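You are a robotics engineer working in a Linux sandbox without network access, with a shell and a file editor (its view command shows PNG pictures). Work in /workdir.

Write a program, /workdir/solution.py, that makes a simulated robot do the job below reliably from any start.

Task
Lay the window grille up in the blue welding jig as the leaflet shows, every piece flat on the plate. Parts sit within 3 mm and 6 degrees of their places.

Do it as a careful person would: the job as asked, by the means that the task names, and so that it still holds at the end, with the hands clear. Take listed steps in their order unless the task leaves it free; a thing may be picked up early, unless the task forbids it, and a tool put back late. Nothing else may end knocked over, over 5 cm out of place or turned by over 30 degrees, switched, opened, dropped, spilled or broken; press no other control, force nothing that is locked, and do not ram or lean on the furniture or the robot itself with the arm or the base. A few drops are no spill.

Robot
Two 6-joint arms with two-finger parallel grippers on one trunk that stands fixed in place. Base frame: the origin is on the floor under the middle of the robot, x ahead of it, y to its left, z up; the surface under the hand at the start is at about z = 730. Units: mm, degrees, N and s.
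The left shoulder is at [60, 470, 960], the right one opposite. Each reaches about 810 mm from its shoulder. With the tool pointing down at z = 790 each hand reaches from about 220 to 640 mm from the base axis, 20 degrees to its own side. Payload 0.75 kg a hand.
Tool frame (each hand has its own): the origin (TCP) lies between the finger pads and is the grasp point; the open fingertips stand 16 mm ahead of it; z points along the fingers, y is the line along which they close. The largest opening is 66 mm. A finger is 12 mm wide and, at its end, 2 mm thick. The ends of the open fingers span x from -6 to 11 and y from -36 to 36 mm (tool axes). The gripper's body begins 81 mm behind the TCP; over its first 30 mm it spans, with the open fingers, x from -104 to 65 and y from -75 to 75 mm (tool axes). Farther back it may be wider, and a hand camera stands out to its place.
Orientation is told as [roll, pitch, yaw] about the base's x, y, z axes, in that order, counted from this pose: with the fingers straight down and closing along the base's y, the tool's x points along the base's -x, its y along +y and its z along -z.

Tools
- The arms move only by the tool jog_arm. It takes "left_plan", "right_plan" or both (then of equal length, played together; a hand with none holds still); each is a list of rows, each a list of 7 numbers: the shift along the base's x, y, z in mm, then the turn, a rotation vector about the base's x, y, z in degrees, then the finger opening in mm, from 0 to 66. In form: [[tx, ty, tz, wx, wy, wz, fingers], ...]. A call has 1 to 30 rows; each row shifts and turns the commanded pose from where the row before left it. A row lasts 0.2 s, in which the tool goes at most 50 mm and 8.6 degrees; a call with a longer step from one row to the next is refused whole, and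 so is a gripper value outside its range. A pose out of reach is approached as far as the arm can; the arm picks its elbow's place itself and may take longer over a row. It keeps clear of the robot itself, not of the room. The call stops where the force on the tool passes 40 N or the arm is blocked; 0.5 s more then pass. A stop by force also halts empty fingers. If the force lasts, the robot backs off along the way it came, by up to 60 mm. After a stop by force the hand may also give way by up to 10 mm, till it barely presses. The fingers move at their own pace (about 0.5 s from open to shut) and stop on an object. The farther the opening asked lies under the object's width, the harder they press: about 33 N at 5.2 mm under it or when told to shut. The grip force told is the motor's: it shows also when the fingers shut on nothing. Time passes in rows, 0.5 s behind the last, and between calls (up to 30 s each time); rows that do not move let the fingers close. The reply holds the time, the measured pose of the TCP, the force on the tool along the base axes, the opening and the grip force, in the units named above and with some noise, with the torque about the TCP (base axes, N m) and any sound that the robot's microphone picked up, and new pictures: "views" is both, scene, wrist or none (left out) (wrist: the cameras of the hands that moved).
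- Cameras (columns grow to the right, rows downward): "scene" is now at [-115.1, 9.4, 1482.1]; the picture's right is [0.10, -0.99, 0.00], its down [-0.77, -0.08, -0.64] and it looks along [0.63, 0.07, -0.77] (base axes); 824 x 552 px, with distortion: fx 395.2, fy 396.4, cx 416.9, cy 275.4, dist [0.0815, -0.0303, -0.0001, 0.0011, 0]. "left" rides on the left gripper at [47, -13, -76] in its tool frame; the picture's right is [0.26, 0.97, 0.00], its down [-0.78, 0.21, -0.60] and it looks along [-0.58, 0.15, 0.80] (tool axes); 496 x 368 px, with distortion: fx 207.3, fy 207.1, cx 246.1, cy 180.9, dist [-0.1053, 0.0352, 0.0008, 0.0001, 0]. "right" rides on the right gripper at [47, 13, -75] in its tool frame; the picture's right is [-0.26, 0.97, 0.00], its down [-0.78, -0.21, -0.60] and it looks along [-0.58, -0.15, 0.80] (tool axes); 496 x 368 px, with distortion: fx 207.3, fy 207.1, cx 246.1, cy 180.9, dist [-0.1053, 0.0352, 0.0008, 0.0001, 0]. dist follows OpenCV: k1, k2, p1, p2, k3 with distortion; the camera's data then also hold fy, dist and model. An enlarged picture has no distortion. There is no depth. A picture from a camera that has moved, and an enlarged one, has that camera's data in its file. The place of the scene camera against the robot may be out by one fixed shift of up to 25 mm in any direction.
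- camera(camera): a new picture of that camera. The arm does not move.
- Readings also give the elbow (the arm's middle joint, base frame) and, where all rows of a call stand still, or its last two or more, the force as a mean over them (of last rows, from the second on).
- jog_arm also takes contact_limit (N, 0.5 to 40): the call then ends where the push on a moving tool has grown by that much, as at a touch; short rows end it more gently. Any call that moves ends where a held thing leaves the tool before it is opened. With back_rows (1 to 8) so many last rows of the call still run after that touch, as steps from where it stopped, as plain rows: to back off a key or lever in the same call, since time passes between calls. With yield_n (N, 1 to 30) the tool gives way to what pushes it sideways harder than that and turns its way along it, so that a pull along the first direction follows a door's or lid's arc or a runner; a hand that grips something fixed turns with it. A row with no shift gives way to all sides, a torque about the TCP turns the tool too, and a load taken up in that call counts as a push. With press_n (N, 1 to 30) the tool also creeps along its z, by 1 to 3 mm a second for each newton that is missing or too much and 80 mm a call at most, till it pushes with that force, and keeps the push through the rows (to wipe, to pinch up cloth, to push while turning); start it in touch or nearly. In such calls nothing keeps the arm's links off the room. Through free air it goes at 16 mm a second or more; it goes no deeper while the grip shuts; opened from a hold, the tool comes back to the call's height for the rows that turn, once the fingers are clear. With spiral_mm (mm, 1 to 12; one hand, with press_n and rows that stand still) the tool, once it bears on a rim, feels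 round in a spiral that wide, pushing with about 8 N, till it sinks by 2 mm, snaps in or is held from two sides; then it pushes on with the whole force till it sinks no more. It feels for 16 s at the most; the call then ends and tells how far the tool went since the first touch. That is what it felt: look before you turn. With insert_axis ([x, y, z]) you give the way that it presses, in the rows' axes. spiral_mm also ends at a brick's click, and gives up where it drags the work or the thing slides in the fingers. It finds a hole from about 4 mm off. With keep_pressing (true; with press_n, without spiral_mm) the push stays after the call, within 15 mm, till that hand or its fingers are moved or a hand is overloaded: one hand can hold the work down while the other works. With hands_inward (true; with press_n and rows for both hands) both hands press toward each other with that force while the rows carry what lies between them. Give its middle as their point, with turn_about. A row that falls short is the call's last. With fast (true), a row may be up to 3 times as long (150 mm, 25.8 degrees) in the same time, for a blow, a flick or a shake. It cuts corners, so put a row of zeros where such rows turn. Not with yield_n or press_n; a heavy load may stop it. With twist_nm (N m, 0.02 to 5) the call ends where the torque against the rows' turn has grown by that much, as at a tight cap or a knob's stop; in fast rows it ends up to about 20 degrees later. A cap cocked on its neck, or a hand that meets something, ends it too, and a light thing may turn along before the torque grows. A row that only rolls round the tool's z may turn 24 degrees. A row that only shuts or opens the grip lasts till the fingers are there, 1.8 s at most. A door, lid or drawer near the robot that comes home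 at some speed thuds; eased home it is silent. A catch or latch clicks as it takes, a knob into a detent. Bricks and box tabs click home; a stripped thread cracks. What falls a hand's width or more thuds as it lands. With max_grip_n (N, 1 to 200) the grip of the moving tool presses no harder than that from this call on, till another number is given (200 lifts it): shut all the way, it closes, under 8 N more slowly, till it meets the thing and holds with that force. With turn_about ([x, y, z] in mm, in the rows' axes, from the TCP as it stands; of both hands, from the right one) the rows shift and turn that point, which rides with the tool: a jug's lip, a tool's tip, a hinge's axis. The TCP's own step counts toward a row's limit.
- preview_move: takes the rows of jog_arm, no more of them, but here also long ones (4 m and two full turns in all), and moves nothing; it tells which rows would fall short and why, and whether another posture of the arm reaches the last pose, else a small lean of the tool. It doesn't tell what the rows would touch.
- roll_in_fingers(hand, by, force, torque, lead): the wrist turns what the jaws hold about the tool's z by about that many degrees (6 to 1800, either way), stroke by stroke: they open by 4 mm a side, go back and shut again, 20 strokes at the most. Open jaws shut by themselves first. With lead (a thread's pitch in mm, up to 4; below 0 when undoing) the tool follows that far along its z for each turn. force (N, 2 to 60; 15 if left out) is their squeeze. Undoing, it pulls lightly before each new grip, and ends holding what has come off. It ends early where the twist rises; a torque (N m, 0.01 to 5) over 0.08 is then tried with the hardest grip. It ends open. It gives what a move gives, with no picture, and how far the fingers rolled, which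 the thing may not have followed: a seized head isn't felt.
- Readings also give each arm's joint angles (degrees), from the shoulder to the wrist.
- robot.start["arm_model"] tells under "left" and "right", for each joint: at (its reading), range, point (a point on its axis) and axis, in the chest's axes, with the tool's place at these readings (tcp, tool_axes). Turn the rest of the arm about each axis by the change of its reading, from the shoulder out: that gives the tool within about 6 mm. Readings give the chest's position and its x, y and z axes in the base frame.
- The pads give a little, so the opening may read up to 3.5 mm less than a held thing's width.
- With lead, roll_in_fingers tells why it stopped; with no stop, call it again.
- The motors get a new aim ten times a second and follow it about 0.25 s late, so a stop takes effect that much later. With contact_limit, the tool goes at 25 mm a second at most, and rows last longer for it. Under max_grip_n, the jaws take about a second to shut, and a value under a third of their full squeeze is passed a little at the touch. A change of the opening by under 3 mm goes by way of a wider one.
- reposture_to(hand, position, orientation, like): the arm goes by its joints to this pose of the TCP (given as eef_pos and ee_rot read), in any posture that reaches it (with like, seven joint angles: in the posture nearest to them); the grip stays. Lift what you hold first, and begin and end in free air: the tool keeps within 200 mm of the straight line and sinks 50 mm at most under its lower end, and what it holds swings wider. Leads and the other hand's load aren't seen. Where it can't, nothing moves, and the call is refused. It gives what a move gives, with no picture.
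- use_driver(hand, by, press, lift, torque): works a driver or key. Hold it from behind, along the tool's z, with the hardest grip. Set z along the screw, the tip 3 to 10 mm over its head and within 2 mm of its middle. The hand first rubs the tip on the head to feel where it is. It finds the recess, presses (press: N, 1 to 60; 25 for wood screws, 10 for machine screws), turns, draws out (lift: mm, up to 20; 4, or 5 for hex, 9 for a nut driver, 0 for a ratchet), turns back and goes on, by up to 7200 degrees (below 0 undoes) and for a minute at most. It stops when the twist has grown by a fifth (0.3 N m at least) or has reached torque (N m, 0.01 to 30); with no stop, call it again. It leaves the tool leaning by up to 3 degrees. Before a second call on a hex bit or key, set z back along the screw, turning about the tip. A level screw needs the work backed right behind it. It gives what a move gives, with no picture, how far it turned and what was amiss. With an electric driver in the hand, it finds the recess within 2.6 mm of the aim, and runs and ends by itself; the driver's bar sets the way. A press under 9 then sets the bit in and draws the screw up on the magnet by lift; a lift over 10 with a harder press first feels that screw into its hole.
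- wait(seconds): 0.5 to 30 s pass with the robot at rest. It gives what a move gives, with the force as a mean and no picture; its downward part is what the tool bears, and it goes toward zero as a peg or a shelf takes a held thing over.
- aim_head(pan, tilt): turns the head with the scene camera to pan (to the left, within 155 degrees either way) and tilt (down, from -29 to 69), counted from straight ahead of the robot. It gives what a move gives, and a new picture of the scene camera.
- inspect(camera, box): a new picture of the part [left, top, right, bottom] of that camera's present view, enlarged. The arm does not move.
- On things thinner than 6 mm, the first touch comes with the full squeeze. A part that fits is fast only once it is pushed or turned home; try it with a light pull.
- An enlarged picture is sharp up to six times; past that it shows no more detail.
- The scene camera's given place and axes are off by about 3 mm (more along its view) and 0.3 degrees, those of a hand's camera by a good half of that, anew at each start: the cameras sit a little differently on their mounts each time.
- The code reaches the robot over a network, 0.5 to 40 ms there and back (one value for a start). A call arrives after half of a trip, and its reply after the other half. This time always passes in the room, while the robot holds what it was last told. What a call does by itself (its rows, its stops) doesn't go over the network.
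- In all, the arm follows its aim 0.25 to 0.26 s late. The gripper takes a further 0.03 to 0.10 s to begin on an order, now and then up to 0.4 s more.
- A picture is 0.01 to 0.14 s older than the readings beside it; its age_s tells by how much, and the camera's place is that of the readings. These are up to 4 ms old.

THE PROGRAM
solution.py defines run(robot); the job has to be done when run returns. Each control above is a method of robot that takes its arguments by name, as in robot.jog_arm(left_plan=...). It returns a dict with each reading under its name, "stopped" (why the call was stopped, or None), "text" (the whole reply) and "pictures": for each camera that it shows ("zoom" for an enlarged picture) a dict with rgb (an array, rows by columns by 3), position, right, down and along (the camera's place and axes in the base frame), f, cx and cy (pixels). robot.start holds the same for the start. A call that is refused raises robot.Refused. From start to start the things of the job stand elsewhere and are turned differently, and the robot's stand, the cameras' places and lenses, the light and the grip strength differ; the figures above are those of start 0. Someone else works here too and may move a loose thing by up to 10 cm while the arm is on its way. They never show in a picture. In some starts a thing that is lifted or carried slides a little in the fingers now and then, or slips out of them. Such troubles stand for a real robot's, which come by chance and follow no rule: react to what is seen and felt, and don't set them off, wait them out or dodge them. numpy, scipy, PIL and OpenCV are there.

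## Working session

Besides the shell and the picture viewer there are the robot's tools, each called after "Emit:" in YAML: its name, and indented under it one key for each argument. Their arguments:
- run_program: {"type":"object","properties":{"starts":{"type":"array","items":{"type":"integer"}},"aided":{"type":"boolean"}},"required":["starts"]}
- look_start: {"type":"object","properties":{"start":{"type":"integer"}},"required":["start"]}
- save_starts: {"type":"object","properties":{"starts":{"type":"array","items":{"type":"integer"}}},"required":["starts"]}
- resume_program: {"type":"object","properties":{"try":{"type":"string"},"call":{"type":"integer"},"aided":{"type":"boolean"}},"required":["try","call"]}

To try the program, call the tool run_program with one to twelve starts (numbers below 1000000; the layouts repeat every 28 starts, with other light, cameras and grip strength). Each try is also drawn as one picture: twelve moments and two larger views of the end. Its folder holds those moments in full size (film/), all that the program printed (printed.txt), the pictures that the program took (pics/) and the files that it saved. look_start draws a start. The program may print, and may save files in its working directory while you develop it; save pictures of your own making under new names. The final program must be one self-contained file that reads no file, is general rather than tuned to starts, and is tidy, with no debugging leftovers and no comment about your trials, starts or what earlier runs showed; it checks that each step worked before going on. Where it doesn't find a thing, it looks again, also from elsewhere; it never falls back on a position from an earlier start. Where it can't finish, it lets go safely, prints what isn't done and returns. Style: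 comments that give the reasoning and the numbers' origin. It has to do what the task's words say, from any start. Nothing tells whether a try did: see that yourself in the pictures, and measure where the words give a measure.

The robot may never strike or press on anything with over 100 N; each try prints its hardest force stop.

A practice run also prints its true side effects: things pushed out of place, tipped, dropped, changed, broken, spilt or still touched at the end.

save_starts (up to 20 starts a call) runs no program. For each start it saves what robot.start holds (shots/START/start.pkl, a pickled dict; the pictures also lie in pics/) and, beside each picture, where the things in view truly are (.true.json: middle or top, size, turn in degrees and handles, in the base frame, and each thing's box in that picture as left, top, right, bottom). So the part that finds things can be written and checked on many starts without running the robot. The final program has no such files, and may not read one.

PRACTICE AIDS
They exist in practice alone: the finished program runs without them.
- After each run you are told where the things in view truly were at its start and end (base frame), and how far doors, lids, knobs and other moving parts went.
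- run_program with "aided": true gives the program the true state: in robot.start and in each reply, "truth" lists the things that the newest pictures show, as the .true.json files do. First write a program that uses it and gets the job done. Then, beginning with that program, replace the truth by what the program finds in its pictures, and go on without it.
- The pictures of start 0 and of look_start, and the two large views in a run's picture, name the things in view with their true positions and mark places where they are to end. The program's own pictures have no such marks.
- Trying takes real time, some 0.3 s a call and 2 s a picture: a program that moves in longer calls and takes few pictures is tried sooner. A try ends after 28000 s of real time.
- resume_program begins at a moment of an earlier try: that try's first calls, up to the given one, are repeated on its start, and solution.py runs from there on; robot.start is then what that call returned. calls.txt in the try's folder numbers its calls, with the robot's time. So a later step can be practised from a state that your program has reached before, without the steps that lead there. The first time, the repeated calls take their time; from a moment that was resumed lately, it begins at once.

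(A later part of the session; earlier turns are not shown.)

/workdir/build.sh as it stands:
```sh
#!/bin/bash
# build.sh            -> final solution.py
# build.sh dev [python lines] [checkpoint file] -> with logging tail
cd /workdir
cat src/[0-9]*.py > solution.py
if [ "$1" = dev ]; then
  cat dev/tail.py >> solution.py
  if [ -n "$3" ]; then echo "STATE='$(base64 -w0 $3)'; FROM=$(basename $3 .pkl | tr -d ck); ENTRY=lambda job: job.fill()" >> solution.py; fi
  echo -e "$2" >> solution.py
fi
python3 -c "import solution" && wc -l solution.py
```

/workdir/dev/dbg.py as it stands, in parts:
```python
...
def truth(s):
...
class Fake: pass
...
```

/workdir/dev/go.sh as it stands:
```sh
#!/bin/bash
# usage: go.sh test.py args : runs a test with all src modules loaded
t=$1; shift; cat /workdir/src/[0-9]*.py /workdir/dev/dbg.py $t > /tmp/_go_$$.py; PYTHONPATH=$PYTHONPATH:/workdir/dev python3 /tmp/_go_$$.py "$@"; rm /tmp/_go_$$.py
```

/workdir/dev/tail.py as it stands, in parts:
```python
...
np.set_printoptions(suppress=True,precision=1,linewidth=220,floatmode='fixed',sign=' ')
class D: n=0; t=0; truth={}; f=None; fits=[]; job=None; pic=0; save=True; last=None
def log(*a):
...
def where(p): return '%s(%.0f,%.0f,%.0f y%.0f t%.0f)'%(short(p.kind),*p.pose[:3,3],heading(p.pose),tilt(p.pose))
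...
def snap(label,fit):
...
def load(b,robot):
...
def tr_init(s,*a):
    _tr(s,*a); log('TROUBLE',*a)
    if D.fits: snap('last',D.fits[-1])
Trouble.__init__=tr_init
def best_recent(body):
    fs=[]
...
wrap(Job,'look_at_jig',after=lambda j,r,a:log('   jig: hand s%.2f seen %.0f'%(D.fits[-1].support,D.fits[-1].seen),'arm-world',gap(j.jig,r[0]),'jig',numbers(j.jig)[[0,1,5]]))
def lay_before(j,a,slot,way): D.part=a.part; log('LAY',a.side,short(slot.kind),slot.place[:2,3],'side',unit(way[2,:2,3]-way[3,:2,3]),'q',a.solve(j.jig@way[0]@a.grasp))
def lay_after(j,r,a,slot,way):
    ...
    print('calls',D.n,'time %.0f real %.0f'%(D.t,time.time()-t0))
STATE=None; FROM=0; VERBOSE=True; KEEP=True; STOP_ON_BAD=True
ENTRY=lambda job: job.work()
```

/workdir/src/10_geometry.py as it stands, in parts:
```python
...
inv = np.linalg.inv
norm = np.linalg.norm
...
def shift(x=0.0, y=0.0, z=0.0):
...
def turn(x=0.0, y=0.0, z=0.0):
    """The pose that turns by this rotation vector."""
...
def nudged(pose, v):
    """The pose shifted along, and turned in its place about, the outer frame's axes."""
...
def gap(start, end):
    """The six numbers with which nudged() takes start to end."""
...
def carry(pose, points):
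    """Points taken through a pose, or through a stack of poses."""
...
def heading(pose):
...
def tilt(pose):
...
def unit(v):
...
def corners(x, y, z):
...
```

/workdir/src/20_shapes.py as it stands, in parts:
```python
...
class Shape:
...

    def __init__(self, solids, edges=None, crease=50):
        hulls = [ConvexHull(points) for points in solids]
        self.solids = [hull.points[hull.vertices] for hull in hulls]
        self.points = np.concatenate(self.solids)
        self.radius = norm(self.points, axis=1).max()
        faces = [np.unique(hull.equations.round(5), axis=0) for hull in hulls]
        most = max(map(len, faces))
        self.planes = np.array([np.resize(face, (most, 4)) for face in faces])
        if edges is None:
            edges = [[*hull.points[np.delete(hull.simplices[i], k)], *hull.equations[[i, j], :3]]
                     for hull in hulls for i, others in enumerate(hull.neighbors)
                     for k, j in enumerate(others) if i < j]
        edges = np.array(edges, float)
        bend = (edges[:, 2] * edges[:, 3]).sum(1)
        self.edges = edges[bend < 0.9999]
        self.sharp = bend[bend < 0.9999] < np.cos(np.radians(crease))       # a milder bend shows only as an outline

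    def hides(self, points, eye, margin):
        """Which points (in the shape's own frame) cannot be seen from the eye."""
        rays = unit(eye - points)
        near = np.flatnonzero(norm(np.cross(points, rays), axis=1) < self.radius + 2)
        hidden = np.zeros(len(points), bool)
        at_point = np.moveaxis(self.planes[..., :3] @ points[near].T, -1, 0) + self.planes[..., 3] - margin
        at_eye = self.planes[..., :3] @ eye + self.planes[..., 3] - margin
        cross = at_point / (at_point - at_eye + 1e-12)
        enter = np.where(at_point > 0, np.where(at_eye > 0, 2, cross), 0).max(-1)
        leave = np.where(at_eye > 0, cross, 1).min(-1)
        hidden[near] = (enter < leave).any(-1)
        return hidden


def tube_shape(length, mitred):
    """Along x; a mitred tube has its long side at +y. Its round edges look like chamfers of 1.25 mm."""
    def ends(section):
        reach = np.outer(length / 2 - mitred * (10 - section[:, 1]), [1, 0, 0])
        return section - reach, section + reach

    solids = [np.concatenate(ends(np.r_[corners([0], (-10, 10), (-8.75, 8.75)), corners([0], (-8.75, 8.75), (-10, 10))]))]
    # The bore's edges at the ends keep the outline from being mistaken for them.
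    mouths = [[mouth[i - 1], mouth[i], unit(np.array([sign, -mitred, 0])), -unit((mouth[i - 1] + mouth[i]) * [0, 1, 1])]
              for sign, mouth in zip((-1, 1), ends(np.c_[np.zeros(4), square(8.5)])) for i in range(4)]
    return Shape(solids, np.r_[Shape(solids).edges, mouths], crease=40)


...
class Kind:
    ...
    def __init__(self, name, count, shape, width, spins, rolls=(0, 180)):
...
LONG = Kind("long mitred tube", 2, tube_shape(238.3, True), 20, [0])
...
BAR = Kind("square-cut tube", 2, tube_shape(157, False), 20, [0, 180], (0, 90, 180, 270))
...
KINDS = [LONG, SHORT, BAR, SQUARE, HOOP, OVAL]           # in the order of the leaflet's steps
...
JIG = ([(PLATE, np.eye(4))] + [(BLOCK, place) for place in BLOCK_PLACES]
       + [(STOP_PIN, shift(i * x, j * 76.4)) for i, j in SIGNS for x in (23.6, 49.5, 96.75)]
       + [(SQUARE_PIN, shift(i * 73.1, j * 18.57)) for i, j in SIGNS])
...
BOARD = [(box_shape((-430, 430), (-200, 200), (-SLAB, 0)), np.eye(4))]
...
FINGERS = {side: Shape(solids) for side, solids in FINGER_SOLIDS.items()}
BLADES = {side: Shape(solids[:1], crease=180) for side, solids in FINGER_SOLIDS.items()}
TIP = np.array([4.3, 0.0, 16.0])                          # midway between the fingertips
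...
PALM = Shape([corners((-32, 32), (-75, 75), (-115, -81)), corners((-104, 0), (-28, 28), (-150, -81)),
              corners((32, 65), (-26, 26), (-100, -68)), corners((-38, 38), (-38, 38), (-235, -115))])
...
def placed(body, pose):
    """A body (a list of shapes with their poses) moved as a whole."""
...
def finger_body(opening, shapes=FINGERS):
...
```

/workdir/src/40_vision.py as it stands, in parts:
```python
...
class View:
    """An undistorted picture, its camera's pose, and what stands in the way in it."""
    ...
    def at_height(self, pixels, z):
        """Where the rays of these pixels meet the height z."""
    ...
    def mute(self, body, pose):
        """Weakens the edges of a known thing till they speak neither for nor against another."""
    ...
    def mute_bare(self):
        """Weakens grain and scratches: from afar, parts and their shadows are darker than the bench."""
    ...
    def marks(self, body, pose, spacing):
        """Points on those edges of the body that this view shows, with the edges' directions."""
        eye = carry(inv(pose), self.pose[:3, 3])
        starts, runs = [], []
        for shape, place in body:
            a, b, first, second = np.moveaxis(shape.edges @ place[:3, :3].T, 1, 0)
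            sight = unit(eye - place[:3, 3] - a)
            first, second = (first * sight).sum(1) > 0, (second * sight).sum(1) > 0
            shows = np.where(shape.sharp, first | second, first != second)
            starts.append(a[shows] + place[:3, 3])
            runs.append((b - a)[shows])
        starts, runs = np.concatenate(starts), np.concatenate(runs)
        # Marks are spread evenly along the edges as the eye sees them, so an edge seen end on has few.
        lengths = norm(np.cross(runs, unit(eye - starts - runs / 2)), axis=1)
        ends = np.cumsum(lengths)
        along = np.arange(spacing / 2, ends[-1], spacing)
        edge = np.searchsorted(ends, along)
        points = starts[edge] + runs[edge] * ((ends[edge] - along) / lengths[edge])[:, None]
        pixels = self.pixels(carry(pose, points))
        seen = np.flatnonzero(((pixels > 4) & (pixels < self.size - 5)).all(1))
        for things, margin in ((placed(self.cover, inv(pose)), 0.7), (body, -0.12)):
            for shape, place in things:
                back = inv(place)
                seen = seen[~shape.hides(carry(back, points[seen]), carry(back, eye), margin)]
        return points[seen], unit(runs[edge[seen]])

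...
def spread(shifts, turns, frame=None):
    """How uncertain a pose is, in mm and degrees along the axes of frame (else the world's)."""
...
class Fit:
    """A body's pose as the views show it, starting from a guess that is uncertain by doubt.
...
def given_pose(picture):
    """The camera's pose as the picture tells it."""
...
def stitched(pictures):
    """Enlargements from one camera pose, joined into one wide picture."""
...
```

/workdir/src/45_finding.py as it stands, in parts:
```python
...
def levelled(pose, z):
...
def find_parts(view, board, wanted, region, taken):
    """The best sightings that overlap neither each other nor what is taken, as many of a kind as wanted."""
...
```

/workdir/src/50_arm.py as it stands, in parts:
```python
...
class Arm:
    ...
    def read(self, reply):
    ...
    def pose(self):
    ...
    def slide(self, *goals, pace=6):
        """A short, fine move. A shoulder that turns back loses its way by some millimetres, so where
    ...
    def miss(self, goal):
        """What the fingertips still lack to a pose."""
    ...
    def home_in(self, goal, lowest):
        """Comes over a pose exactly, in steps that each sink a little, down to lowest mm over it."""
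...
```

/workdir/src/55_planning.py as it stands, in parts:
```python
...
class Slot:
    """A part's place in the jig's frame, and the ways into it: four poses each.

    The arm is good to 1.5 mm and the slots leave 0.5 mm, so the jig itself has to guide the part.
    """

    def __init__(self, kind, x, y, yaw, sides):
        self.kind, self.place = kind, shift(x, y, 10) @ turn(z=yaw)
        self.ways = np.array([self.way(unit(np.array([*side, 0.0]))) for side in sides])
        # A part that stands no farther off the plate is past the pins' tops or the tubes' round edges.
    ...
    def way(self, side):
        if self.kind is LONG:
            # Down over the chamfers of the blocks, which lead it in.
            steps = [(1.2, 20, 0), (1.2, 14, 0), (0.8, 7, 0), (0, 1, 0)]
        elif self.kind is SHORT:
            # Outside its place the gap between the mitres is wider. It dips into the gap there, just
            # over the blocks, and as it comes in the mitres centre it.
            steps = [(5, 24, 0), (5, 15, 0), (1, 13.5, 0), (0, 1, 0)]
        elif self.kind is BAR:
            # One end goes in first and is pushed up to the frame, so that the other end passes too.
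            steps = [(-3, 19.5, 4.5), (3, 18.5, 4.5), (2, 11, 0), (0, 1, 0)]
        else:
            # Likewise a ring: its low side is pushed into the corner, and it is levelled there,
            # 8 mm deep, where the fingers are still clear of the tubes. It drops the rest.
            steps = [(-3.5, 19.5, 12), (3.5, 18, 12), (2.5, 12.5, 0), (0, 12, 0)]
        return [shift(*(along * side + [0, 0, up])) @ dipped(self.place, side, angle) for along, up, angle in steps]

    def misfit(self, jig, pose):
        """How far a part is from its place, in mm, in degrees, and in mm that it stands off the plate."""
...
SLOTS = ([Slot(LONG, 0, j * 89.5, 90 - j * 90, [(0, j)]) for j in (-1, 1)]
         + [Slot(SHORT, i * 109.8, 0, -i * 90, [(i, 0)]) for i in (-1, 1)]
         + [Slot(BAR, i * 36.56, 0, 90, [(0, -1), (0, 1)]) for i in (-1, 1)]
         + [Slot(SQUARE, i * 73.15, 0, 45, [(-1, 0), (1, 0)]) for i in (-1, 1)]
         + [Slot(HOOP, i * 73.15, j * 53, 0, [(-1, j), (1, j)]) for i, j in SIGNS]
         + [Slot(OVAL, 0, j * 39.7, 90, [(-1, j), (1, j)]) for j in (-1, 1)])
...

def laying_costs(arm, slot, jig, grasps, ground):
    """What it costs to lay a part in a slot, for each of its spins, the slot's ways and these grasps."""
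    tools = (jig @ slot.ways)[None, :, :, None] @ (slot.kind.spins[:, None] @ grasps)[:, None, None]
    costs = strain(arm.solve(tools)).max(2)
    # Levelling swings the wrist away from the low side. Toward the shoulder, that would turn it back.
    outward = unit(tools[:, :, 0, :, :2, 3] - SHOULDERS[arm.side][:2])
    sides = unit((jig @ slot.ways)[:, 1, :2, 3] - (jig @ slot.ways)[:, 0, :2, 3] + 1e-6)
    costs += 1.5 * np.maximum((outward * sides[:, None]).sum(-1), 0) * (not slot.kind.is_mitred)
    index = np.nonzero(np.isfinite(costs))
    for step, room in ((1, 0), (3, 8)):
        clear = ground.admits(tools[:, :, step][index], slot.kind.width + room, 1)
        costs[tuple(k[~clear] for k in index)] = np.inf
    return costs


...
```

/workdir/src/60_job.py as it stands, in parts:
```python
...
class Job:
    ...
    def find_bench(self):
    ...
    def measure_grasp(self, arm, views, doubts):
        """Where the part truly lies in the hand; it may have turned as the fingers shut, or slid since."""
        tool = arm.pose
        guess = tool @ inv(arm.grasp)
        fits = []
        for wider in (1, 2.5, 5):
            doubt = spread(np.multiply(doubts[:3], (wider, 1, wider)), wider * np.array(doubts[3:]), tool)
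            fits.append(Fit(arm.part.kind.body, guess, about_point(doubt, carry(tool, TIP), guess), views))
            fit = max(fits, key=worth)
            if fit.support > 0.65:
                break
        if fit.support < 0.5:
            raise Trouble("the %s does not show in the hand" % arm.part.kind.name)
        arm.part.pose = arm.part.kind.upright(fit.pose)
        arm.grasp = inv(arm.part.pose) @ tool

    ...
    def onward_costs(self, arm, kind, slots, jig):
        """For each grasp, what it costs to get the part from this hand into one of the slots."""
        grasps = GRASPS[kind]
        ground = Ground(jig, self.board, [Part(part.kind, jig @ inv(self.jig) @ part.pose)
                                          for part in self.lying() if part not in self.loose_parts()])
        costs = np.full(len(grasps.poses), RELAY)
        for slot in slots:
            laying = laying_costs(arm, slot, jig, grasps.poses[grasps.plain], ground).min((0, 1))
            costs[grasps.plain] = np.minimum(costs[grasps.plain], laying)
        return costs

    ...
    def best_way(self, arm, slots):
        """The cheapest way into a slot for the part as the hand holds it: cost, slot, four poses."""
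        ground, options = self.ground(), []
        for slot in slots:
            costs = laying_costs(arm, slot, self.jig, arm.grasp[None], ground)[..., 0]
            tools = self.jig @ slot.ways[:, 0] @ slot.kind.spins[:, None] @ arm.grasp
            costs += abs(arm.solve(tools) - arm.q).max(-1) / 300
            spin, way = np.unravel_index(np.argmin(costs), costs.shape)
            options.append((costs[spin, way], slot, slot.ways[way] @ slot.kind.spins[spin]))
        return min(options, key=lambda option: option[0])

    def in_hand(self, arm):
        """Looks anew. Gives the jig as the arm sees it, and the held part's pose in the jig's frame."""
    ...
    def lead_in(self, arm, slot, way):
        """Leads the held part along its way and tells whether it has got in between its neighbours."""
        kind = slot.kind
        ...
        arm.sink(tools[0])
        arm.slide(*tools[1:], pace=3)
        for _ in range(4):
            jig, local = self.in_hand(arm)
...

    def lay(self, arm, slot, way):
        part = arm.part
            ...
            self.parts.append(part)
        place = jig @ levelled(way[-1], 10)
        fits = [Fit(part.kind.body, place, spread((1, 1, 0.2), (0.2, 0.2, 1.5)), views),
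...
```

View /tmp/a.jpg

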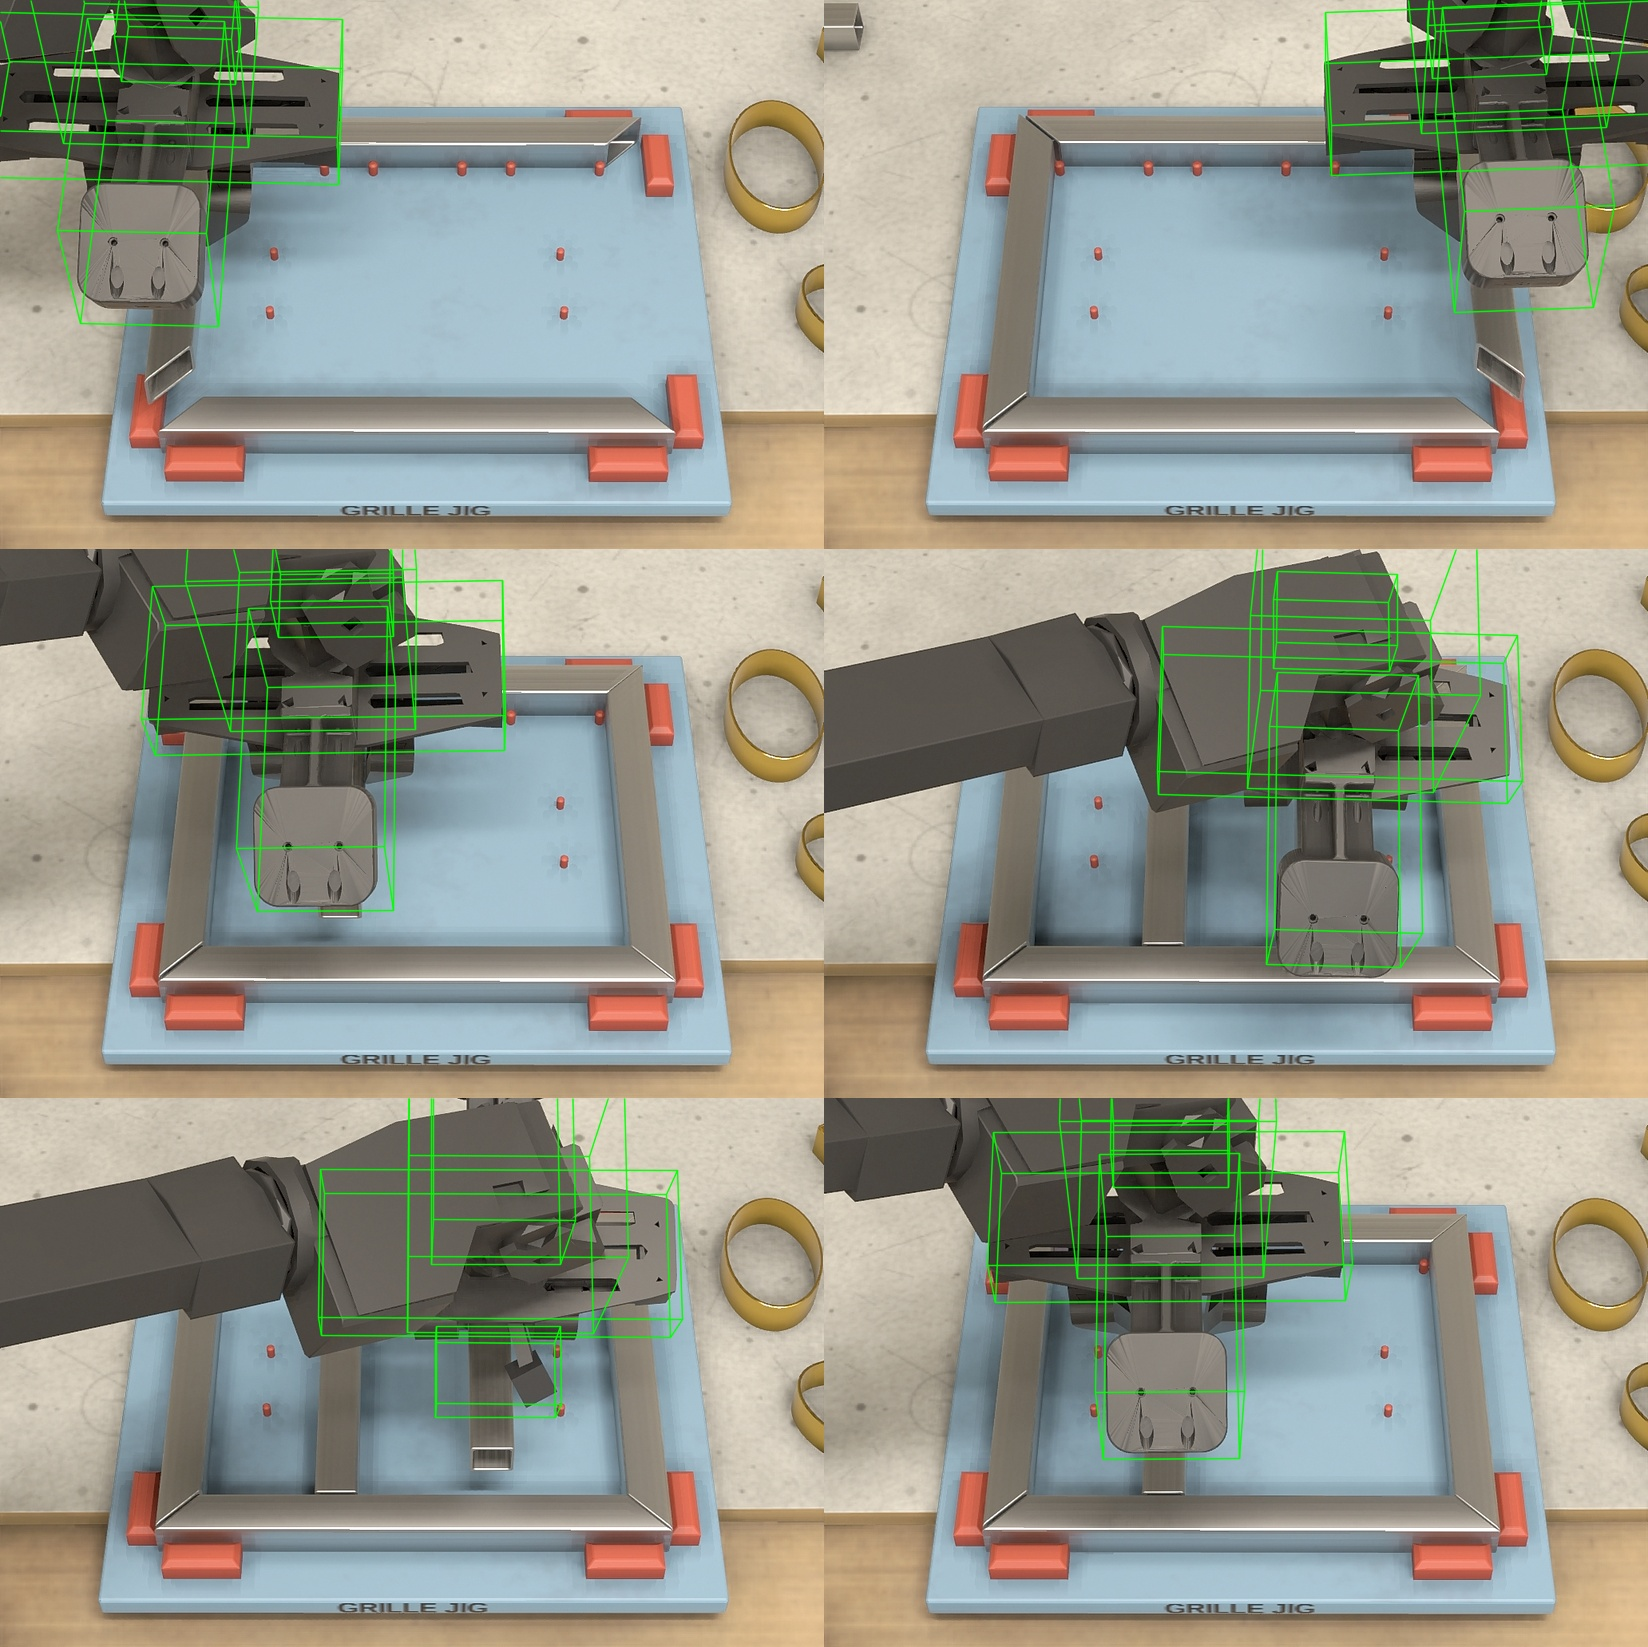

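```bash
cd /workdir; python3 - <<'EOF'
p='src/20_shapes.py'; s=open(p).read()
s=s.replace("def __init__(self, solids, edges=None, crease=50):","def __init__(self, solids, edges=None, creases=True):")
s=s.replace('''        bend = (edges[:, 2] * edges[:, 3]).sum(1)
        self.edges = edges[bend < 0.9999]
        self.sharp = bend[bend < 0.9999] < np.cos(np.radians(crease))       # a milder bend shows only as an outline
''','''        bend = np.degrees(np.arccos(np.clip((edges[:, 2] * edges[:, 3]).sum(1), -1, 1)))
        self.edges, bend = edges[bend > 1], bend[bend > 1]
        # How surely an edge shows where it is no outline: a chamfer's often does not, a facet's never.
        self.sharp = creases * np.select([bend > 50, bend > 40], [1, 0.35])
''')
s=s.replace("crease=180","creases=False").replace(", crease=40)",")")
s=s.replace('''        """Which points (in the shape's own frame) cannot be seen from the eye."""
        rays = unit(eye - points)''','''        """Which points (in the shape's own frame) cannot be seen from the eye, or each from its own."""
        rays = unit(eye - points)''')
s=s.replace('''        at_point = np.moveaxis(self.planes[..., :3] @ points[near].T, -1, 0) + self.planes[..., 3] - margin
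        at_eye = self.planes[..., :3] @ eye + self.planes[..., 3] - margin
''','''        at_point, at_eye = (np.moveaxis(self.planes[..., :3] @ ends.T, -1, 0) + self.planes[..., 3] - margin
                            for ends in (points[near], eye[near] if eye.ndim > 1 else eye[None]))
''')
open(p,'w').write(s)

p='src/40_vision.py'; s=open(p).read()
s=s.replace('''        starts, runs = [], []
''','''        starts, runs, weights = [], [], []
''')
s=s.replace('''            shows = np.where(shape.sharp, first | second, first != second)
            starts.append(a[shows] + place[:3, 3])
            runs.append((b - a)[shows])
        starts, runs = np.concatenate(starts), np.concatenate(runs)
''','''            weight = np.where(first & second, shape.sharp, first | second)
            starts.append(a[weight > 0] + place[:3, 3])
            runs.append((b - a)[weight > 0])
            weights.append(weight[weight > 0])
        starts, runs, weights = map(np.concatenate, (starts, runs, weights))
''')
s=s.replace("lengths = norm(np.cross(runs, unit(eye - starts - runs / 2)), axis=1)","lengths = weights * norm(np.cross(runs, unit(eye - starts - runs / 2)), axis=1)")
open(p,'w').write(s)
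EOF
cat > dev/t1.py <<'EOF'
for s in map(int,sys.argv[1:]):
    L=pickle.load(open(f'/workdir/runs/009_start{s}/log.pkl','rb'))
    ps=[r['pictures']['zoom'] for n,k,c,r in L if n=='inspect' and k['camera']=='scene']
    t0=time.time(); P=stitched(ps); v=View(P,given_pose(P))
    jig,board=find_bench(v,730); t1=time.time()
    tr=truth(s); tj=[t for t in tr if t['name']=='welding jig'][0]
    off=jig[:3,3]-tj['centre']
    def region(px):
        p=carry(inv(jig),v.at_height(px,jig[2,3])); w=v.at_height(px,jig[2,3])
        return ((abs(p[:,0])>150)|(abs(p[:,1])>130))&(w[:,0]>220)&(w[:,0]<830)&(abs(w[:,1])<640)
    v.mute(BOARD,board); v.mute(JIG,jig); v.mute_bare()
    F=find_parts(v,board,{k:k.count for k in KINDS},region,[]); print(s,'time %.0f %.0f'%(t1-t0,time.time()-t1),len(F))
    for k,f in F:
        c=[t for t in tr if t['name']==k.name]; t=min(c,key=lambda t:norm(f.pose[:3,3]-off-t['centre']))
        if k.is_tube: print('  %-10s'%k.name[:10],(f.pose[:3,3]-off-t['centre']).round(0).astype(int),'t%.0f/%.0f s%.2f'%(tilt(f.pose),t['tilt'],f.support),end='')
    print()
EOF
dev/go.sh dev/t1.py 0 2 5 8; cat > dev/u2.py <<'EOF'
for f,slot in (('runs/016_start0/f005.pkl',0),('runs/015_start0/f011.pkl',1),('runs/015_start0/f018.pkl',0),('runs/017_start0/f007.pkl',3),('runs/017_start0/f015.pkl',2),('runs/017_start0/f025.pkl',5)):
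    d=pickle.load(open(f,'rb'))
    views=[View(v,v['pose']) for v in d[:-3]]
    guess=d[-3]; jig=guess@inv(SLOTS[slot].place)
    rb=Fake(); rb.start=pickle.load(open('/workdir/shots/0/start.pkl','rb')); arm=Arm(rb,'right' if slot==2 else 'left'); tool=views[0].pose@inv(arm.mount)
    for v in views: v.cover=placed(JIG,jig)+placed(finger_body(33)+[(PALM,np.eye(4))]*(v is views[1]),tool)
    body=SLOTS[slot].kind.body
    fits=[Fit(body,guess@shift(x),spread((2,2,2),(1,1,1.5)),views) for x in (-3,-1.5,0,1.5,3)]
    fit=max(fits,key=worth)
    print(f[5:8],np.array(fit.supports),gap(guess,fit.pose),np.array([(inv(guess)@fit.pose)[0,3] for fit in fits]))
EOF
dev/go.sh dev/u2.py
```

```text
0 time 3 17 14
  long mitre [-1  1  0] t0/0 s0.83  long mitre [-2  0  0] t0/0 s0.87  short mitr [-1  1  0] t0/0 s0.77  square-cut [-2  0  0] t0/0 s0.80  short mitr [-1  0  0] t0/0 s0.77  square-cut [-1  1  0] t0/0 s0.75
2 time 4 11 14
  long mitre [-1  1  0] t0/0 s0.83  short mitr [ 0  1  0] t0/0 s0.83  square-cut [ 0  0  0] t0/0 s0.90  short mitr [ 0  1  0] t0/0 s0.79  long mitre [ 0  1 -1] t11/9 s0.71  square-cut [-1  0  0] t0/0 s0.74
5 time 2 12 14
  long mitre [-2  0  0] t0/0 s0.79  short mitr [-2  1  0] t0/0 s0.80  long mitre [-2  1  0] t0/0 s0.72  short mitr [-1  0  0] t90/90 s0.71  square-cut [-2  1  0] t0/0 s0.77  square-cut [-1 -1  0] t7/7 s0.68
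8 time 3 15 14
  long mitre [-1  1  0] t0/0 s0.83  long mitre [-1  1  0] t0/0 s0.77  short mitr [-1  1  0] t0/0 s0.81  short mitr [-1  0  0] t0/0 s0.86  square-cut [-1  1  0] t0/90 s0.86  square-cut [-1  1  0] t0/0 s0.84
016 [ 0.83  0.79] [-0.68  0.26 -0.47 -0.04 -0.13 -0.01] [-0.26 -0.26 -0.24 -0.23 -0.22]
015 [ 0.71  0.85] [ 0.59 -0.24 -0.81  0.34  1.42  0.17] [-0.27 -0.26 -0.24 -0.23 -0.22]
015 [ 0.81  0.75] [-0.38 -4.45 -0.59 -0.00 -0.14  0.25] [ 4.34  4.43  4.35  4.41  4.45]
017 [ 0.68  0.62] [ 1.21 -0.60 -0.82 -0.01 -0.49 -0.19] [-0.85  1.11  0.05  1.21  0.68]
017 [ 0.64  0.64] [ 0.21  0.20 -0.98  0.02 -0.46  0.16] [-0.58 -0.35 -0.30 -0.31 -0.20]
017 [ 0.68  0.51] [ 0.39 -0.39 -0.67  0.28 -0.65  0.03] [-0.43 -0.34 -0.39 -0.32 -0.31]
```

```bash
cd /workdir; python3 - <<'EOF'
p='src/55_planning.py'; s=open(p).read()
s=s.replace('''            steps = [(1.2, 20, 0), (1.2, 14, 0), (0.8, 7, 0), (0, 1, 0)]''','''            steps = [(1.5, 16, 0), (1.5, 9, 0), (1.5, 1, 0)]''')
s=s.replace('''            steps = [(5, 24, 0), (5, 15, 0), (1, 13.5, 0), (0, 1, 0)]''','''            steps = [(5, 24, 0), (5, 15, 0), (1.8, 13.5, 0), (1.5, 1, 0)]''')
s=s.replace('''            steps = [(-3, 19.5, 4.5), (3, 18.5, 4.5), (2, 11, 0), (0, 1, 0)]''','''            steps = [(-3, 19.5, 4.5), (3, 18.5, 4.5), (2.5, 14.5, 0), (0.5, 13.5, 0), (0.5, 1, 0)]''')
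s=s.replace('and the ways into it: four poses each.','and the ways into it, each a row of poses.')
s=s.replace("def laying_costs(arm, slot, jig, grasps, ground):","def laying_costs(arm, slot, jig, grasps, ground, eye):")
s=s.replace('''    index = np.nonzero(np.isfinite(costs))
    for step, room in ((1, 0), (3, 8)):''','''    if slot.kind.is_tube:
        # Only the scene camera, at eye, can tell where a tube's ends are.
        ends = carry(inv(grasps), corners(np.array([-1, 1]) * (slot.kind.shape.radius - 8), [0], [10]))
        eyes = np.repeat(carry(inv(tools[:, :, 0]), eye[None]), 2, -2)
        hidden = PALM.hides(np.broadcast_to(ends, eyes.shape).reshape(-1, 3), eyes.reshape(-1, 3), 0)
        costs += 2.5 * hidden.reshape(*costs.shape, 2).all(-1)
    index = np.nonzero(np.isfinite(costs))
    for step, room in ((1, 0), (-1, 8)):''')
open(p,'w').write(s)

p='src/60_job.py'; s=open(p).read()
s=s.replace("grasps.poses[grasps.plain], ground).min((0, 1))","grasps.poses[grasps.plain], ground, self.head.pose[:3, 3])").replace("np.minimum(costs[grasps.plain], laying)","np.minimum(costs[grasps.plain], laying.min((0, 1)))")
s=s.replace("arm.grasp[None], ground)[..., 0]","arm.grasp[None], ground, self.head.pose[:3, 3])[..., 0]").replace("cost, slot, four poses","cost, slot, row of poses")
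a=s.index("        arm.slide(*tools[1:], pace=3)\n"); b=s.index("    def lay(self")
s=s[:a]+'''        if kind is BAR:
            # Pins have next to no chamfer, so a bar is set right once more just over them.
            arm.slide(*tools[1:-1], pace=3)
            along = (jig @ slot.place)[:3, 0]
            last = shift(*-along * (along @ arm.miss(tools[-1])[:3])) @ tools[-1]
            arm.home_in(last, 9.5)
            arm.slide(last, pace=3)
        else:
            arm.slide(*tools[1:], pace=3)
        for tries_left in (3, 2, 1, 0):
            jig, local = self.in_hand(arm)
            inside, lack = slot.misfit(np.eye(4), local)[2] < slot.depth, gap(local, way[-1])
            if inside and (kind is not LONG or abs(lack[0]) < 1) or not tries_left:
                return inside
            # Nothing in the jig sets a long tube lengthwise, so it is drawn along till it is right.
            # A part that has sat down on something is slid over its place, and drops in as it passes.
            lack = lack * [1, 0, 0, 0, 0, 0] if inside else np.r_[lack[:2] + 1.5 * unit(lack[:2]), 0, 0, 0, lack[5]]
            arm.slide(jig @ nudged(local, lack) @ arm.grasp, pace=2)

'''+s[b:]
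s=s.replace("place = jig @ levelled(way[-1], 10)","place = jig @ shift(*slot.place[:3, 3]) @ turn(z=heading(way[-1]))")
s=s.replace('''        guess = tool @ inv(arm.grasp)
        fits = []
''','''        guess, fits = tool @ inv(arm.grasp), []
        level = turn(z=heading(tool @ turn(z=90)) - 90)             # y is across the fingers and z up
''').replace("wider * np.array(doubts[3:]), tool)","wider * np.array(doubts[3:]), level)")
open(p,'w').write(s)
p='dev/tail.py'; s=open(p).read()
s=s.replace("unit(way[2,:2,3]-way[3,:2,3])","unit(way[1,:2,3]-slot.place[:2,3])")
s=s.replace("    if D.fits: snap('last',D.fits[-1])","    if D.fits: snap('last',D.fits[-1])\n    D.troubles+=1\n    if D.troubles>MAX_TROUBLES: raise KeyboardInterrupt").replace("class D: n=0;","class D: troubles=0; n=0;").replace("STATE=None;","MAX_TROUBLES=1; STATE=None;")
open(p,'w').write(s)
EOF
ls runs/017_start0/ck*; ./build.sh dev "" runs/017_start0/ck309.pkl
```

```text
runs/017_start0/ck203.pkl
runs/017_start0/ck216.pkl
runs/017_start0/ck255.pkl
runs/017_start0/ck276.pkl
runs/017_start0/ck309.pkl
runs/017_start0/ck371.pkl
runs/017_start0/ck392.pkl
runs/017_start0/ck457.pkl
runs/017_start0/ck522.pkl
runs/017_start0/ck585.pkl
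runs/017_start0/ck652.pkl
runs/017_start0/ck718.pkl
1928 solution.py
```

Emit:
resume_program:
  try: "017_start0"
  call: 309

```text
start 0: the program ran to its end; ended at 867 s after 251 calls; force stops 0; side effects: none; picture: runs/018_start0/film.png
truly, at the start (base frame, mm): welding jig middle [578.0, 10.0, 754.0], turned -90.0 degrees; long mitred tube middle [713.0, 346.0, 752.0], turned -98.0 degrees; long mitred tube middle [469.0, 375.0, 752.0], turned 89.0 degrees; short mitred tube middle [562.0, 340.0, 752.0], turned -91.0 degrees; short mitred tube middle [374.0, 232.0, 752.0], turned 61.0 degrees; square-cut tube middle [620.0, 307.0, 752.0], turned -90.0 degrees; square-cut tube middle [663.0, 359.0, 752.0], turned -89.0 degrees; round hoop middle [410.0, -357.0, 752.0], turned -23.0 degrees; round hoop middle [657.0, -373.0, 752.0], turned 86.0 degrees; round hoop middle [496.0, -428.0, 749.0], turned -14.0 degrees; round hoop middle [619.0, -453.0, 740.0], turned -22.0 degrees; brass square middle [381.0, 8.0, 752.0], turned -133.0 degrees; brass square middle [597.0, -243.0, 752.0], turned 115.0 degrees; brass oval middle [320.0, -95.0, 740.0], turned -29.0 degrees; brass oval middle [512.0, -181.0, 752.0], turned 86.0 degrees; white job board middle [563.0, 10.0, 736.0], turned -90.0 degrees
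truly, at the end (base frame, mm): welding jig middle [430.0, 10.0, 754.0], turned -90.0 degrees; long mitred tube middle [520.0, 9.0, 764.0], turned -90.0 degrees; long mitred tube middle [341.0, 11.0, 764.0], turned 90.0 degrees; short mitred tube middle [429.0, -99.0, 764.0], turned 180.0 degrees; short mitred tube middle [433.0, 120.0, 764.0], turned 0.0 degrees; square-cut tube middle [431.0, 46.0, 764.0], turned 180.0 degrees; square-cut tube middle [430.0, -26.0, 764.0], turned 180.0 degrees; round hoop middle [377.0, -62.0, 764.0], turned -26.0 degrees; round hoop middle [378.0, 84.0, 764.0], turned 128.0 degrees; round hoop middle [496.0, -428.0, 749.0], turned -14.0 degrees; round hoop middle [483.0, -62.0, 764.0], turned 4.0 degrees; brass square middle [432.0, 82.0, 764.0], turned 136.0 degrees; brass square middle [431.0, -62.0, 764.0], turned 137.0 degrees; brass oval middle [410.0, -217.0, 752.0], turned -30.0 degrees; brass oval middle [512.0, -181.0, 752.0], turned 86.0 degrees; cloth middle [402.0, -561.0, 741.0], its own corners [[429.0, -601.0, 731.0], [463.0, -502.0, 731.0], [326.0, -480.0, 731.0], [337.0, -621.0, 733.0]], 54% lying open
Trouble: no hand can get at a round hoop
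stopped on bad
calls 560 time 867 real 409
```

```bash
cd /workdir; grep -v "slide 1\|jig: hand\|tip in\|checkpoint\|travel miss\|fingers [1-9]" runs/018_start0/dev.txt | cut -c1-150 | sed 's/ sd \[.*\]//' | head -130
```

```text
[309 0s] PICK left BAR(617,297,768 y90 t0) roll 0 lean 5 w20 open 35 tip [ 0.0  0.0 -3.0] q [ -13.3   72.0   35.6   -7.7   70.8 -103.5]
[316 535s]    fit before grasp s [ 74] seen 460 d [-2.3 -0.7 -0.4 -0.2  0.7  0.1] #0
[323 541s]    fingers 0 -> 19.3 grip 33.2
[325 543s]    fit grasp s [ 61] seen 370 d [-0.1  2.9 -0.2 -0.7  1.3  0.3] #1
[325 543s] LAY left BAR [ 36.6   0.0] side [ 0.0  1.0] q [-47.6  64.6  43.8  -3.3  69.9 -48.4]
[328 549s]    fit grasp s [ 63  70] seen 620 d [-0.9  0.7 -1.0  1.7  0.4  0.1] #2
[328 549s]    in hand: off [-1.7 -1.9 40.7 -4.0 -1.9  0.0] top 47.4
[333 556s]    slide 3 miss [ 0.3 -0.7 -0.1  0.1  0.1 -0.4] F [-11.2  11.6   1.0] w 19.3
[337 558s]    fit grasp s [ 48  63] seen 555 d [-0.9  0.2  0.5  1.5  0.6  0.4] #3
[337 558s]    in hand: off [ 1.7 -0.3  0.9  0.3 -1.7  0.1] top 2.6
[337 558s] LEAD True
[341 562s]    fit laid s [ 73  61] seen 770 d [ 0.2 -0.3 -0.0  0.2  0.0  0.0] #4
[341 562s]    fit laid s [ 72  74] seen 700 d [ 1.3 -0.1 -4.7  2.2 -0.6 -0.1] #5
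[341 562s] RESULT BAR ok [ 0.3  0.0  0.0] [-0.3 -0.2 -0.0]
[341 562s] PICK left BAR(660,350,768 y-89 t0) roll -10 lean 5 w20 open 31 tip [ 0.0 -2.1 -4.9] q [ -8.0  72.0  36.5  -6.5  60.5 -98.6]
[344 569s]    fit before grasp s [ 79] seen 392 d [-3.2 -0.4 -1.9  0.3  0.1  0.0] #6
[351 576s]    fingers 0 -> 19.3 grip 33.5
[353 578s]    fit grasp s [ 75] seen 355 d [ 0.5  0.3  2.4 -1.6 -8.8  0.0] #7
[358 590s] PUT BAR(268,-38,756 y-90 t0)
[358 590s] PICK right BAR(268,-38,756 y-90 t0) roll 0 lean -5 w20 open 35 tip [ 0.0  0.0 -3.0] q [ 61.4  53.8  74.8   6.3  50.5 -29.8]
[364 608s]    fit before grasp s [ 81] seen 420 d [ 1.9  1.3 -2.7  1.1 -3.7  0.2] #8
[372 616s]    fingers 0 -> 19.2 grip 33.2
[374 618s]    fit grasp s [ 80] seen 328 d [ 0.5  0.0  1.0  0.6  2.6  0.1] #9
[374 618s] LAY right BAR [-36.6   0.0] side [ 0.0  1.0] q [50.8 69.4 34.7 -6.0 76.2 54.2]
[377 624s]    fit grasp s [ 69  70] seen 565 d [-0.9  0.5  1.8 -0.9  1.4 -0.3] #10
[377 624s]    in hand: off [ 0.2 -2.9 43.6 -2.9  1.3 -0.3] top 48.8
[385 634s]    slide 3 miss [ 0.5  0.4 -0.3  0.1 -0.2  0.2] F [-12.2 -15.0  -0.3] w 19.1
[388 635s]    fit grasp s [ 66  72] seen 480 d [-2.0  0.6  2.6 -3.5  0.3  0.1] #11
[388 635s]    in hand: off [ 0.3  2.2  1.2  0.3  3.5  0.1] top 3.1
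[388 635s] LEAD True
[392 639s]    fit laid s [ 68  77] seen 652 d [-1.1  0.3 -0.1 -0.2  0.0  0.0] #12
[392 639s]    fit laid s [ 64  73] seen 678 d [-0.9  0.4 -4.5 -1.4  0.5  0.1] #13
[392 639s] RESULT BAR ok [ 1.1  0.0 -0.0] [ 0.3  1.1 -0.1]
[392 639s] PICK left SQUARE(282,215,756 y-1 t1) roll 0 lean 5 w38 open 53 tip [ 0.0  0.0 -2.0] q [-49.8  37.4 109.6   4.2  36.3  33.8]
[396 652s]    fit before grasp s [ 67] seen 437 d [ 0.3  1.9  2.4 -1.3  1.0 -0.6] #14
[401 658s]    fingers 0 -> 36.7 grip 31.1
[403 660s]    fit grasp s [ 60] seen 415 d [-0.0  1.0 -0.6 -1.1 -2.2  0.1] #15
[403 660s] LAY left SQUARE [ 73.2   0.0] side [ 1.0  0.0] q [-45.5  54.6  63.2  -5.6  55.5  89.6]
[406 666s]    fit grasp s [ 64  71] seen 562 d [-0.0 -0.2 -0.0  0.6  0.0 -0.2] #16
[406 666s]    in hand: off [-7.3  1.3 29.1  0.2 12.1 -0.1] top 46.4
[412 675s]    slide 3 miss [ 0.0 -0.7  0.5 -0.3 -0.1  0.0] F [-9.1 11.7  0.9] w 36.7
[414 675s]    fit grasp s [ 61  50] seen 616 d [-0.3 -0.2 -0.9  0.0  0.9  0.4] #17
[414 675s]    in hand: off [-1.7 -2.5 -1.3  1.2 -0.7  0.5] top 11.3
[414 675s] LEAD True
[418 679s]    fit laid s [ 52  61] seen 548 d [ 1.0 -1.6 -0.2  0.1 -0.1  0.9] #18
[418 679s]    fit laid s [ 59  73] seen 539 d [ 2.0 -1.5 -6.2 -1.7 -2.4 -0.1] #19
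[418 679s] RESULT SQUARE ok [ 2.5  0.1 -0.2] [-1.5 -2.0 -1.2]
[418 679s] PICK right SQUARE(596,-254,768 y115 t0) roll 0 lean -10 w38 open 53 tip [ 0.0  0.0 -2.0] q [21.2 67.5 44.5  3.4 61.1 -3.0]
[423 695s]    fit before grasp s [ 75] seen 426 d [-1.9 -0.4 -0.3  1.3 -1.6  0.7] #20
[431 703s]    fingers 0 -> 36.7 grip 33.4
[433 704s]    fit grasp s [ 68] seen 390 d [ 0.8  0.1 -0.9 -0.9  0.1 -0.8] #21
[433 704s] LAY right SQUARE [-73.2   0.0] side [-1.0  0.0] q [ 42.2  52.2  70.5  18.6  43.1 -11.9]
[436 708s]    fit grasp s [ 61  73] seen 537 d [-0.3 -0.3  0.5 -0.1 -0.3  0.1] #22
[436 708s]    in hand: off [  4.8   1.4  28.6   0.1 -11.6   0.4] top 45.7
[443 718s]    slide 3 miss [ 2.0  1.1 -0.4 -0.2  0.1 -0.2] F [-9.0 -9.2  1.4] w 36.7
[445 718s]    fit grasp s [ 70  65] seen 567 d [-0.1 -0.2  0.3 -1.1  0.3  0.1] #23
[445 718s]    in hand: off [-0.7  2.7  0.6  0.2  1.2  0.2] top 13.2
[445 718s] LEAD True
[449 722s]    fit laid s [ 80  64] seen 504 d [ 0.4  0.8  0.2 -0.0 -0.1  2.0] #24
[449 722s]    fit laid s [ 81  66] seen 600 d [ 0.5  0.7 -4.3 -0.1 -2.0  1.7] #25
[449 722s] RESULT SQUARE ok [ 0.9  2.0  0.3] [ 0.8 -0.4  0.2]
[449 722s] PICK right HOOP(408,-368,768 y-146 t1) roll 0 lean 5 w52 open 66 tip [ 0.0  0.0  2.5] q [16.4 40.6 97.3  2.3 50.1 -0.7]
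[451 727s]    fit before grasp s [ 83] seen 456 d [-1.5  0.5  0.9  0.6  0.2 -0.5] #26
[455 732s]    fingers 0 -> 50.4 grip 32.8
[457 734s]    fit grasp s [ 74] seen 431 d [-0.4  0.0  0.4 -0.3 -0.4 -0.0] #27
[457 734s] LAY right HOOP [-73.2  53.0] side [-0.7  0.7] q [ 48.6  51.8  68.0   6.2  56.2  32.6]
[460 738s]    fit grasp s [ 71  78] seen 661 d [-0.1 -0.0  0.1  0.1  0.0 -0.0] #28
[460 738s]    in hand: off [ 2.9 -0.9 27.7 -8.0 -8.4  0.0] top 44.7
[468 748s]    slide 3 miss [ 0.7 -0.3  0.6 -0.1 -0.1  0.1] F [-8.3 -9.1  1.6] w 50.4
[470 748s]    fit grasp s [ 74  65] seen 668 d [ 0.0  0.1  0.1  0.1  0.0 -0.0] #29
[470 748s]    in hand: off [-0.1 -0.2 -1.0  0.0 -0.2 -0.0] top 11.1
[470 748s] LEAD True
[474 751s]    fit laid s [ 75  53] seen 614 d [-0.3  0.0  0.1 -0.1 -0.3 -0.0] #30
[474 751s]    fit laid s [ 79  63] seen 718 d [-0.1  0.0 -4.9 -0.5 -1.9  0.8] #31
[474 751s] RESULT HOOP ok [ 0.1  0.0  1.0] [ 0.0  0.1  0.1]
[474 751s] PICK right HOOP(618,-464,756 y-9 t1) roll 0 lean 10 w52 open 66 tip [ 0.0  0.0  2.5] q [ -1.9  63.0  55.6  10.4  56.4 138.7]
[477 761s]    fit before grasp s [ 74] seen 443 d [ 0.2  0.6 -0.1  0.6  1.2 -0.4] #32
[483 767s]    fingers 0 -> 50.8 grip 31.9
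[485 769s]    fit grasp s [ 71] seen 447 d [ 0.6  0.1 -0.2  0.1  0.7 -0.0] #33
[485 769s] LAY right HOOP [-73.2 -53.0] side [-0.7 -0.7] q [  36.6   64.3   46.0   20.6   66.1  151.1]
[488 774s]    fit grasp s [ 68  63] seen 662 d [-0.8  0.1 -1.2 -1.0  0.2  0.0] #34
[488 774s]    in hand: off [ 3.3  6.4 27.9  8.4 -7.3  0.0] top 44.7
[494 783s]    slide 3 miss [-0.0 -0.9 -5.5 -0.3  0.6  0.0] F [11.2  9.1 -1.8] w 50.8
[496 783s]    fit grasp s [ 71  63] seen 536 d [ 0.2 -0.2  0.0  0.4  0.4  0.0] #35
[496 783s]    in hand: off [ 1.1  0.2  6.1 -0.3 -1.0  0.2] top 18.5
[499 785s]    fit grasp s [ 70  47] seen 537 d [ 0.1 -0.1  0.1 -0.2 -0.0  0.0] #36
[499 785s]    in hand: off [ 0.9  0.1  6.3 -0.4 -0.8  0.4] top 18.7
[502 787s]    fit grasp s [ 71  58] seen 544 d [-0.1  0.0 -0.1 -0.1  0.1  0.0] #37
[502 787s]    in hand: off [-0.1  0.4  6.0 -0.2 -1.1  0.0] top 18.5
[505 789s]    fit grasp s [ 74  31] seen 539 d [ 0.1  0.1  0.3  0.6  0.1 -0.0] #38
[505 789s]    in hand: off [-0.4  0.4  6.1  0.1 -1.4  0.1] top 18.7
[505 789s] LEAD False
[509 794s]    fit grasp s [ 67  63] seen 661 d [-0.3  0.2 -0.2 -0.1 -0.4  0.1] #39
[509 794s]    in hand: off [ 0.3  3.0 28.6  8.1 -8.0  0.0] top 45.5
[516 804s]    slide 3 miss [ 0.8 -1.1 -3.9 -0.3  0.1 -0.4] F [11.5  9.3 -2.8] w 50.8
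[518 804s]    fit grasp s [ 73  57] seen 527 d [ 0.2 -0.3  0.1 -0.0  0.3  0.0] #40
[518 804s]    in hand: off [ 1.2  0.5  4.7 -0.1 -0.3  0.6] top 16.9
[518 804s] LEAD True
[522 808s]    fit laid s [ 64  59] seen 490 d [-0.5  0.5  0.1 -0.1 -0.0  0.1] #41
[522 808s]    fit laid s [ 71  56] seen 584 d [-0.2  0.5 -4.3 -0.8 -1.8 -2.7] #42
[522 808s] RESULT HOOP ok [ 0.7  0.0  0.1] [ 0.5  0.5  0.1]
[522 808s] PICK right HOOP(656,-383,768 y63 t1) roll 0 lean 20 w52 open 66 tip [ 0.0  0.0  2.5] q [  11.0   64.7   51.9   -8.6   48.6 -149.6]
[526 828s]    fit before grasp s [ 69] seen 462 d [-0.5 -1.1  1.3  0.3 -0.0 -0.5] #43
[534 835s]    fingers 0 -> 50.4 grip 33.0
[536 837s]    fit grasp s [ 62] seen 445 d [-0.5 -0.1 -0.4  0.5  1.2 -0.0] #44
[536 837s] LAY right HOOP [ 73.2  53.0] side [-0.7  0.7] q [  63.4   62.7   53.9  -23.0   41.0 -128.0]
[539 842s]    fit grasp s [ 81   0] seen 443 d [ 0.0  0.1 -0.9  0.1 -0.5  0.0] #45
[539 842s]    in hand: off [-3.3  2.3 21.3 -8.4 -7.8 -0.1] top 38.3
[545 852s]    slide 3 miss [-0.7 -0.1  1.2 -0.4 -0.0  0.2] F [ -9.6 -16.9   1.0] w 50.4
[547 852s]    fit grasp s [ 84   0] seen 443 d [ 0.1  0.0  0.3  0.1 -0.1  0.0] #46
[547 852s]    in hand: off [-0.2 -0.6 -0.6 -0.1 -0.4 -0.2] top 11.6
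[547 852s] LEAD True
[551 854s]    fit laid s [ 82  49] seen 379 d [ 0.6  0.1  0.1  0.0 -0.0  0.2] #47
[551 854s]    fit laid s [ 84  24] seen 468 d [ 0.5  0.1 -4.2 -0.1  1.6  0.3] #48
[551 854s] RESULT HOOP ok [ 0.6  0.0  0.2] [ 0.1 -0.6  0.1]
[551 854s] TROUBLE no hand can get at a round hoop
[551 854s]    fit last s [ 84  24] seen 468 d [ 0.5  0.1 -4.2 -0.1  1.6  0.3] #49
[560 867s] survey jig [428.3  -0.1 769.9   0.1   0.1  89.8] 14 OVAL(407,-228,768 y-120 t1) OVAL(510,-191,768 y-3 t1) HOOP(763,-131,765 y66 t39) empty 
[560 867s] TROUBLE no hand can get at a round hoop
[560 867s]    fit last s [ 56] seen 308 d [-1.9  0.6 -0.0  0.3 -0.1  0.1] #50
```

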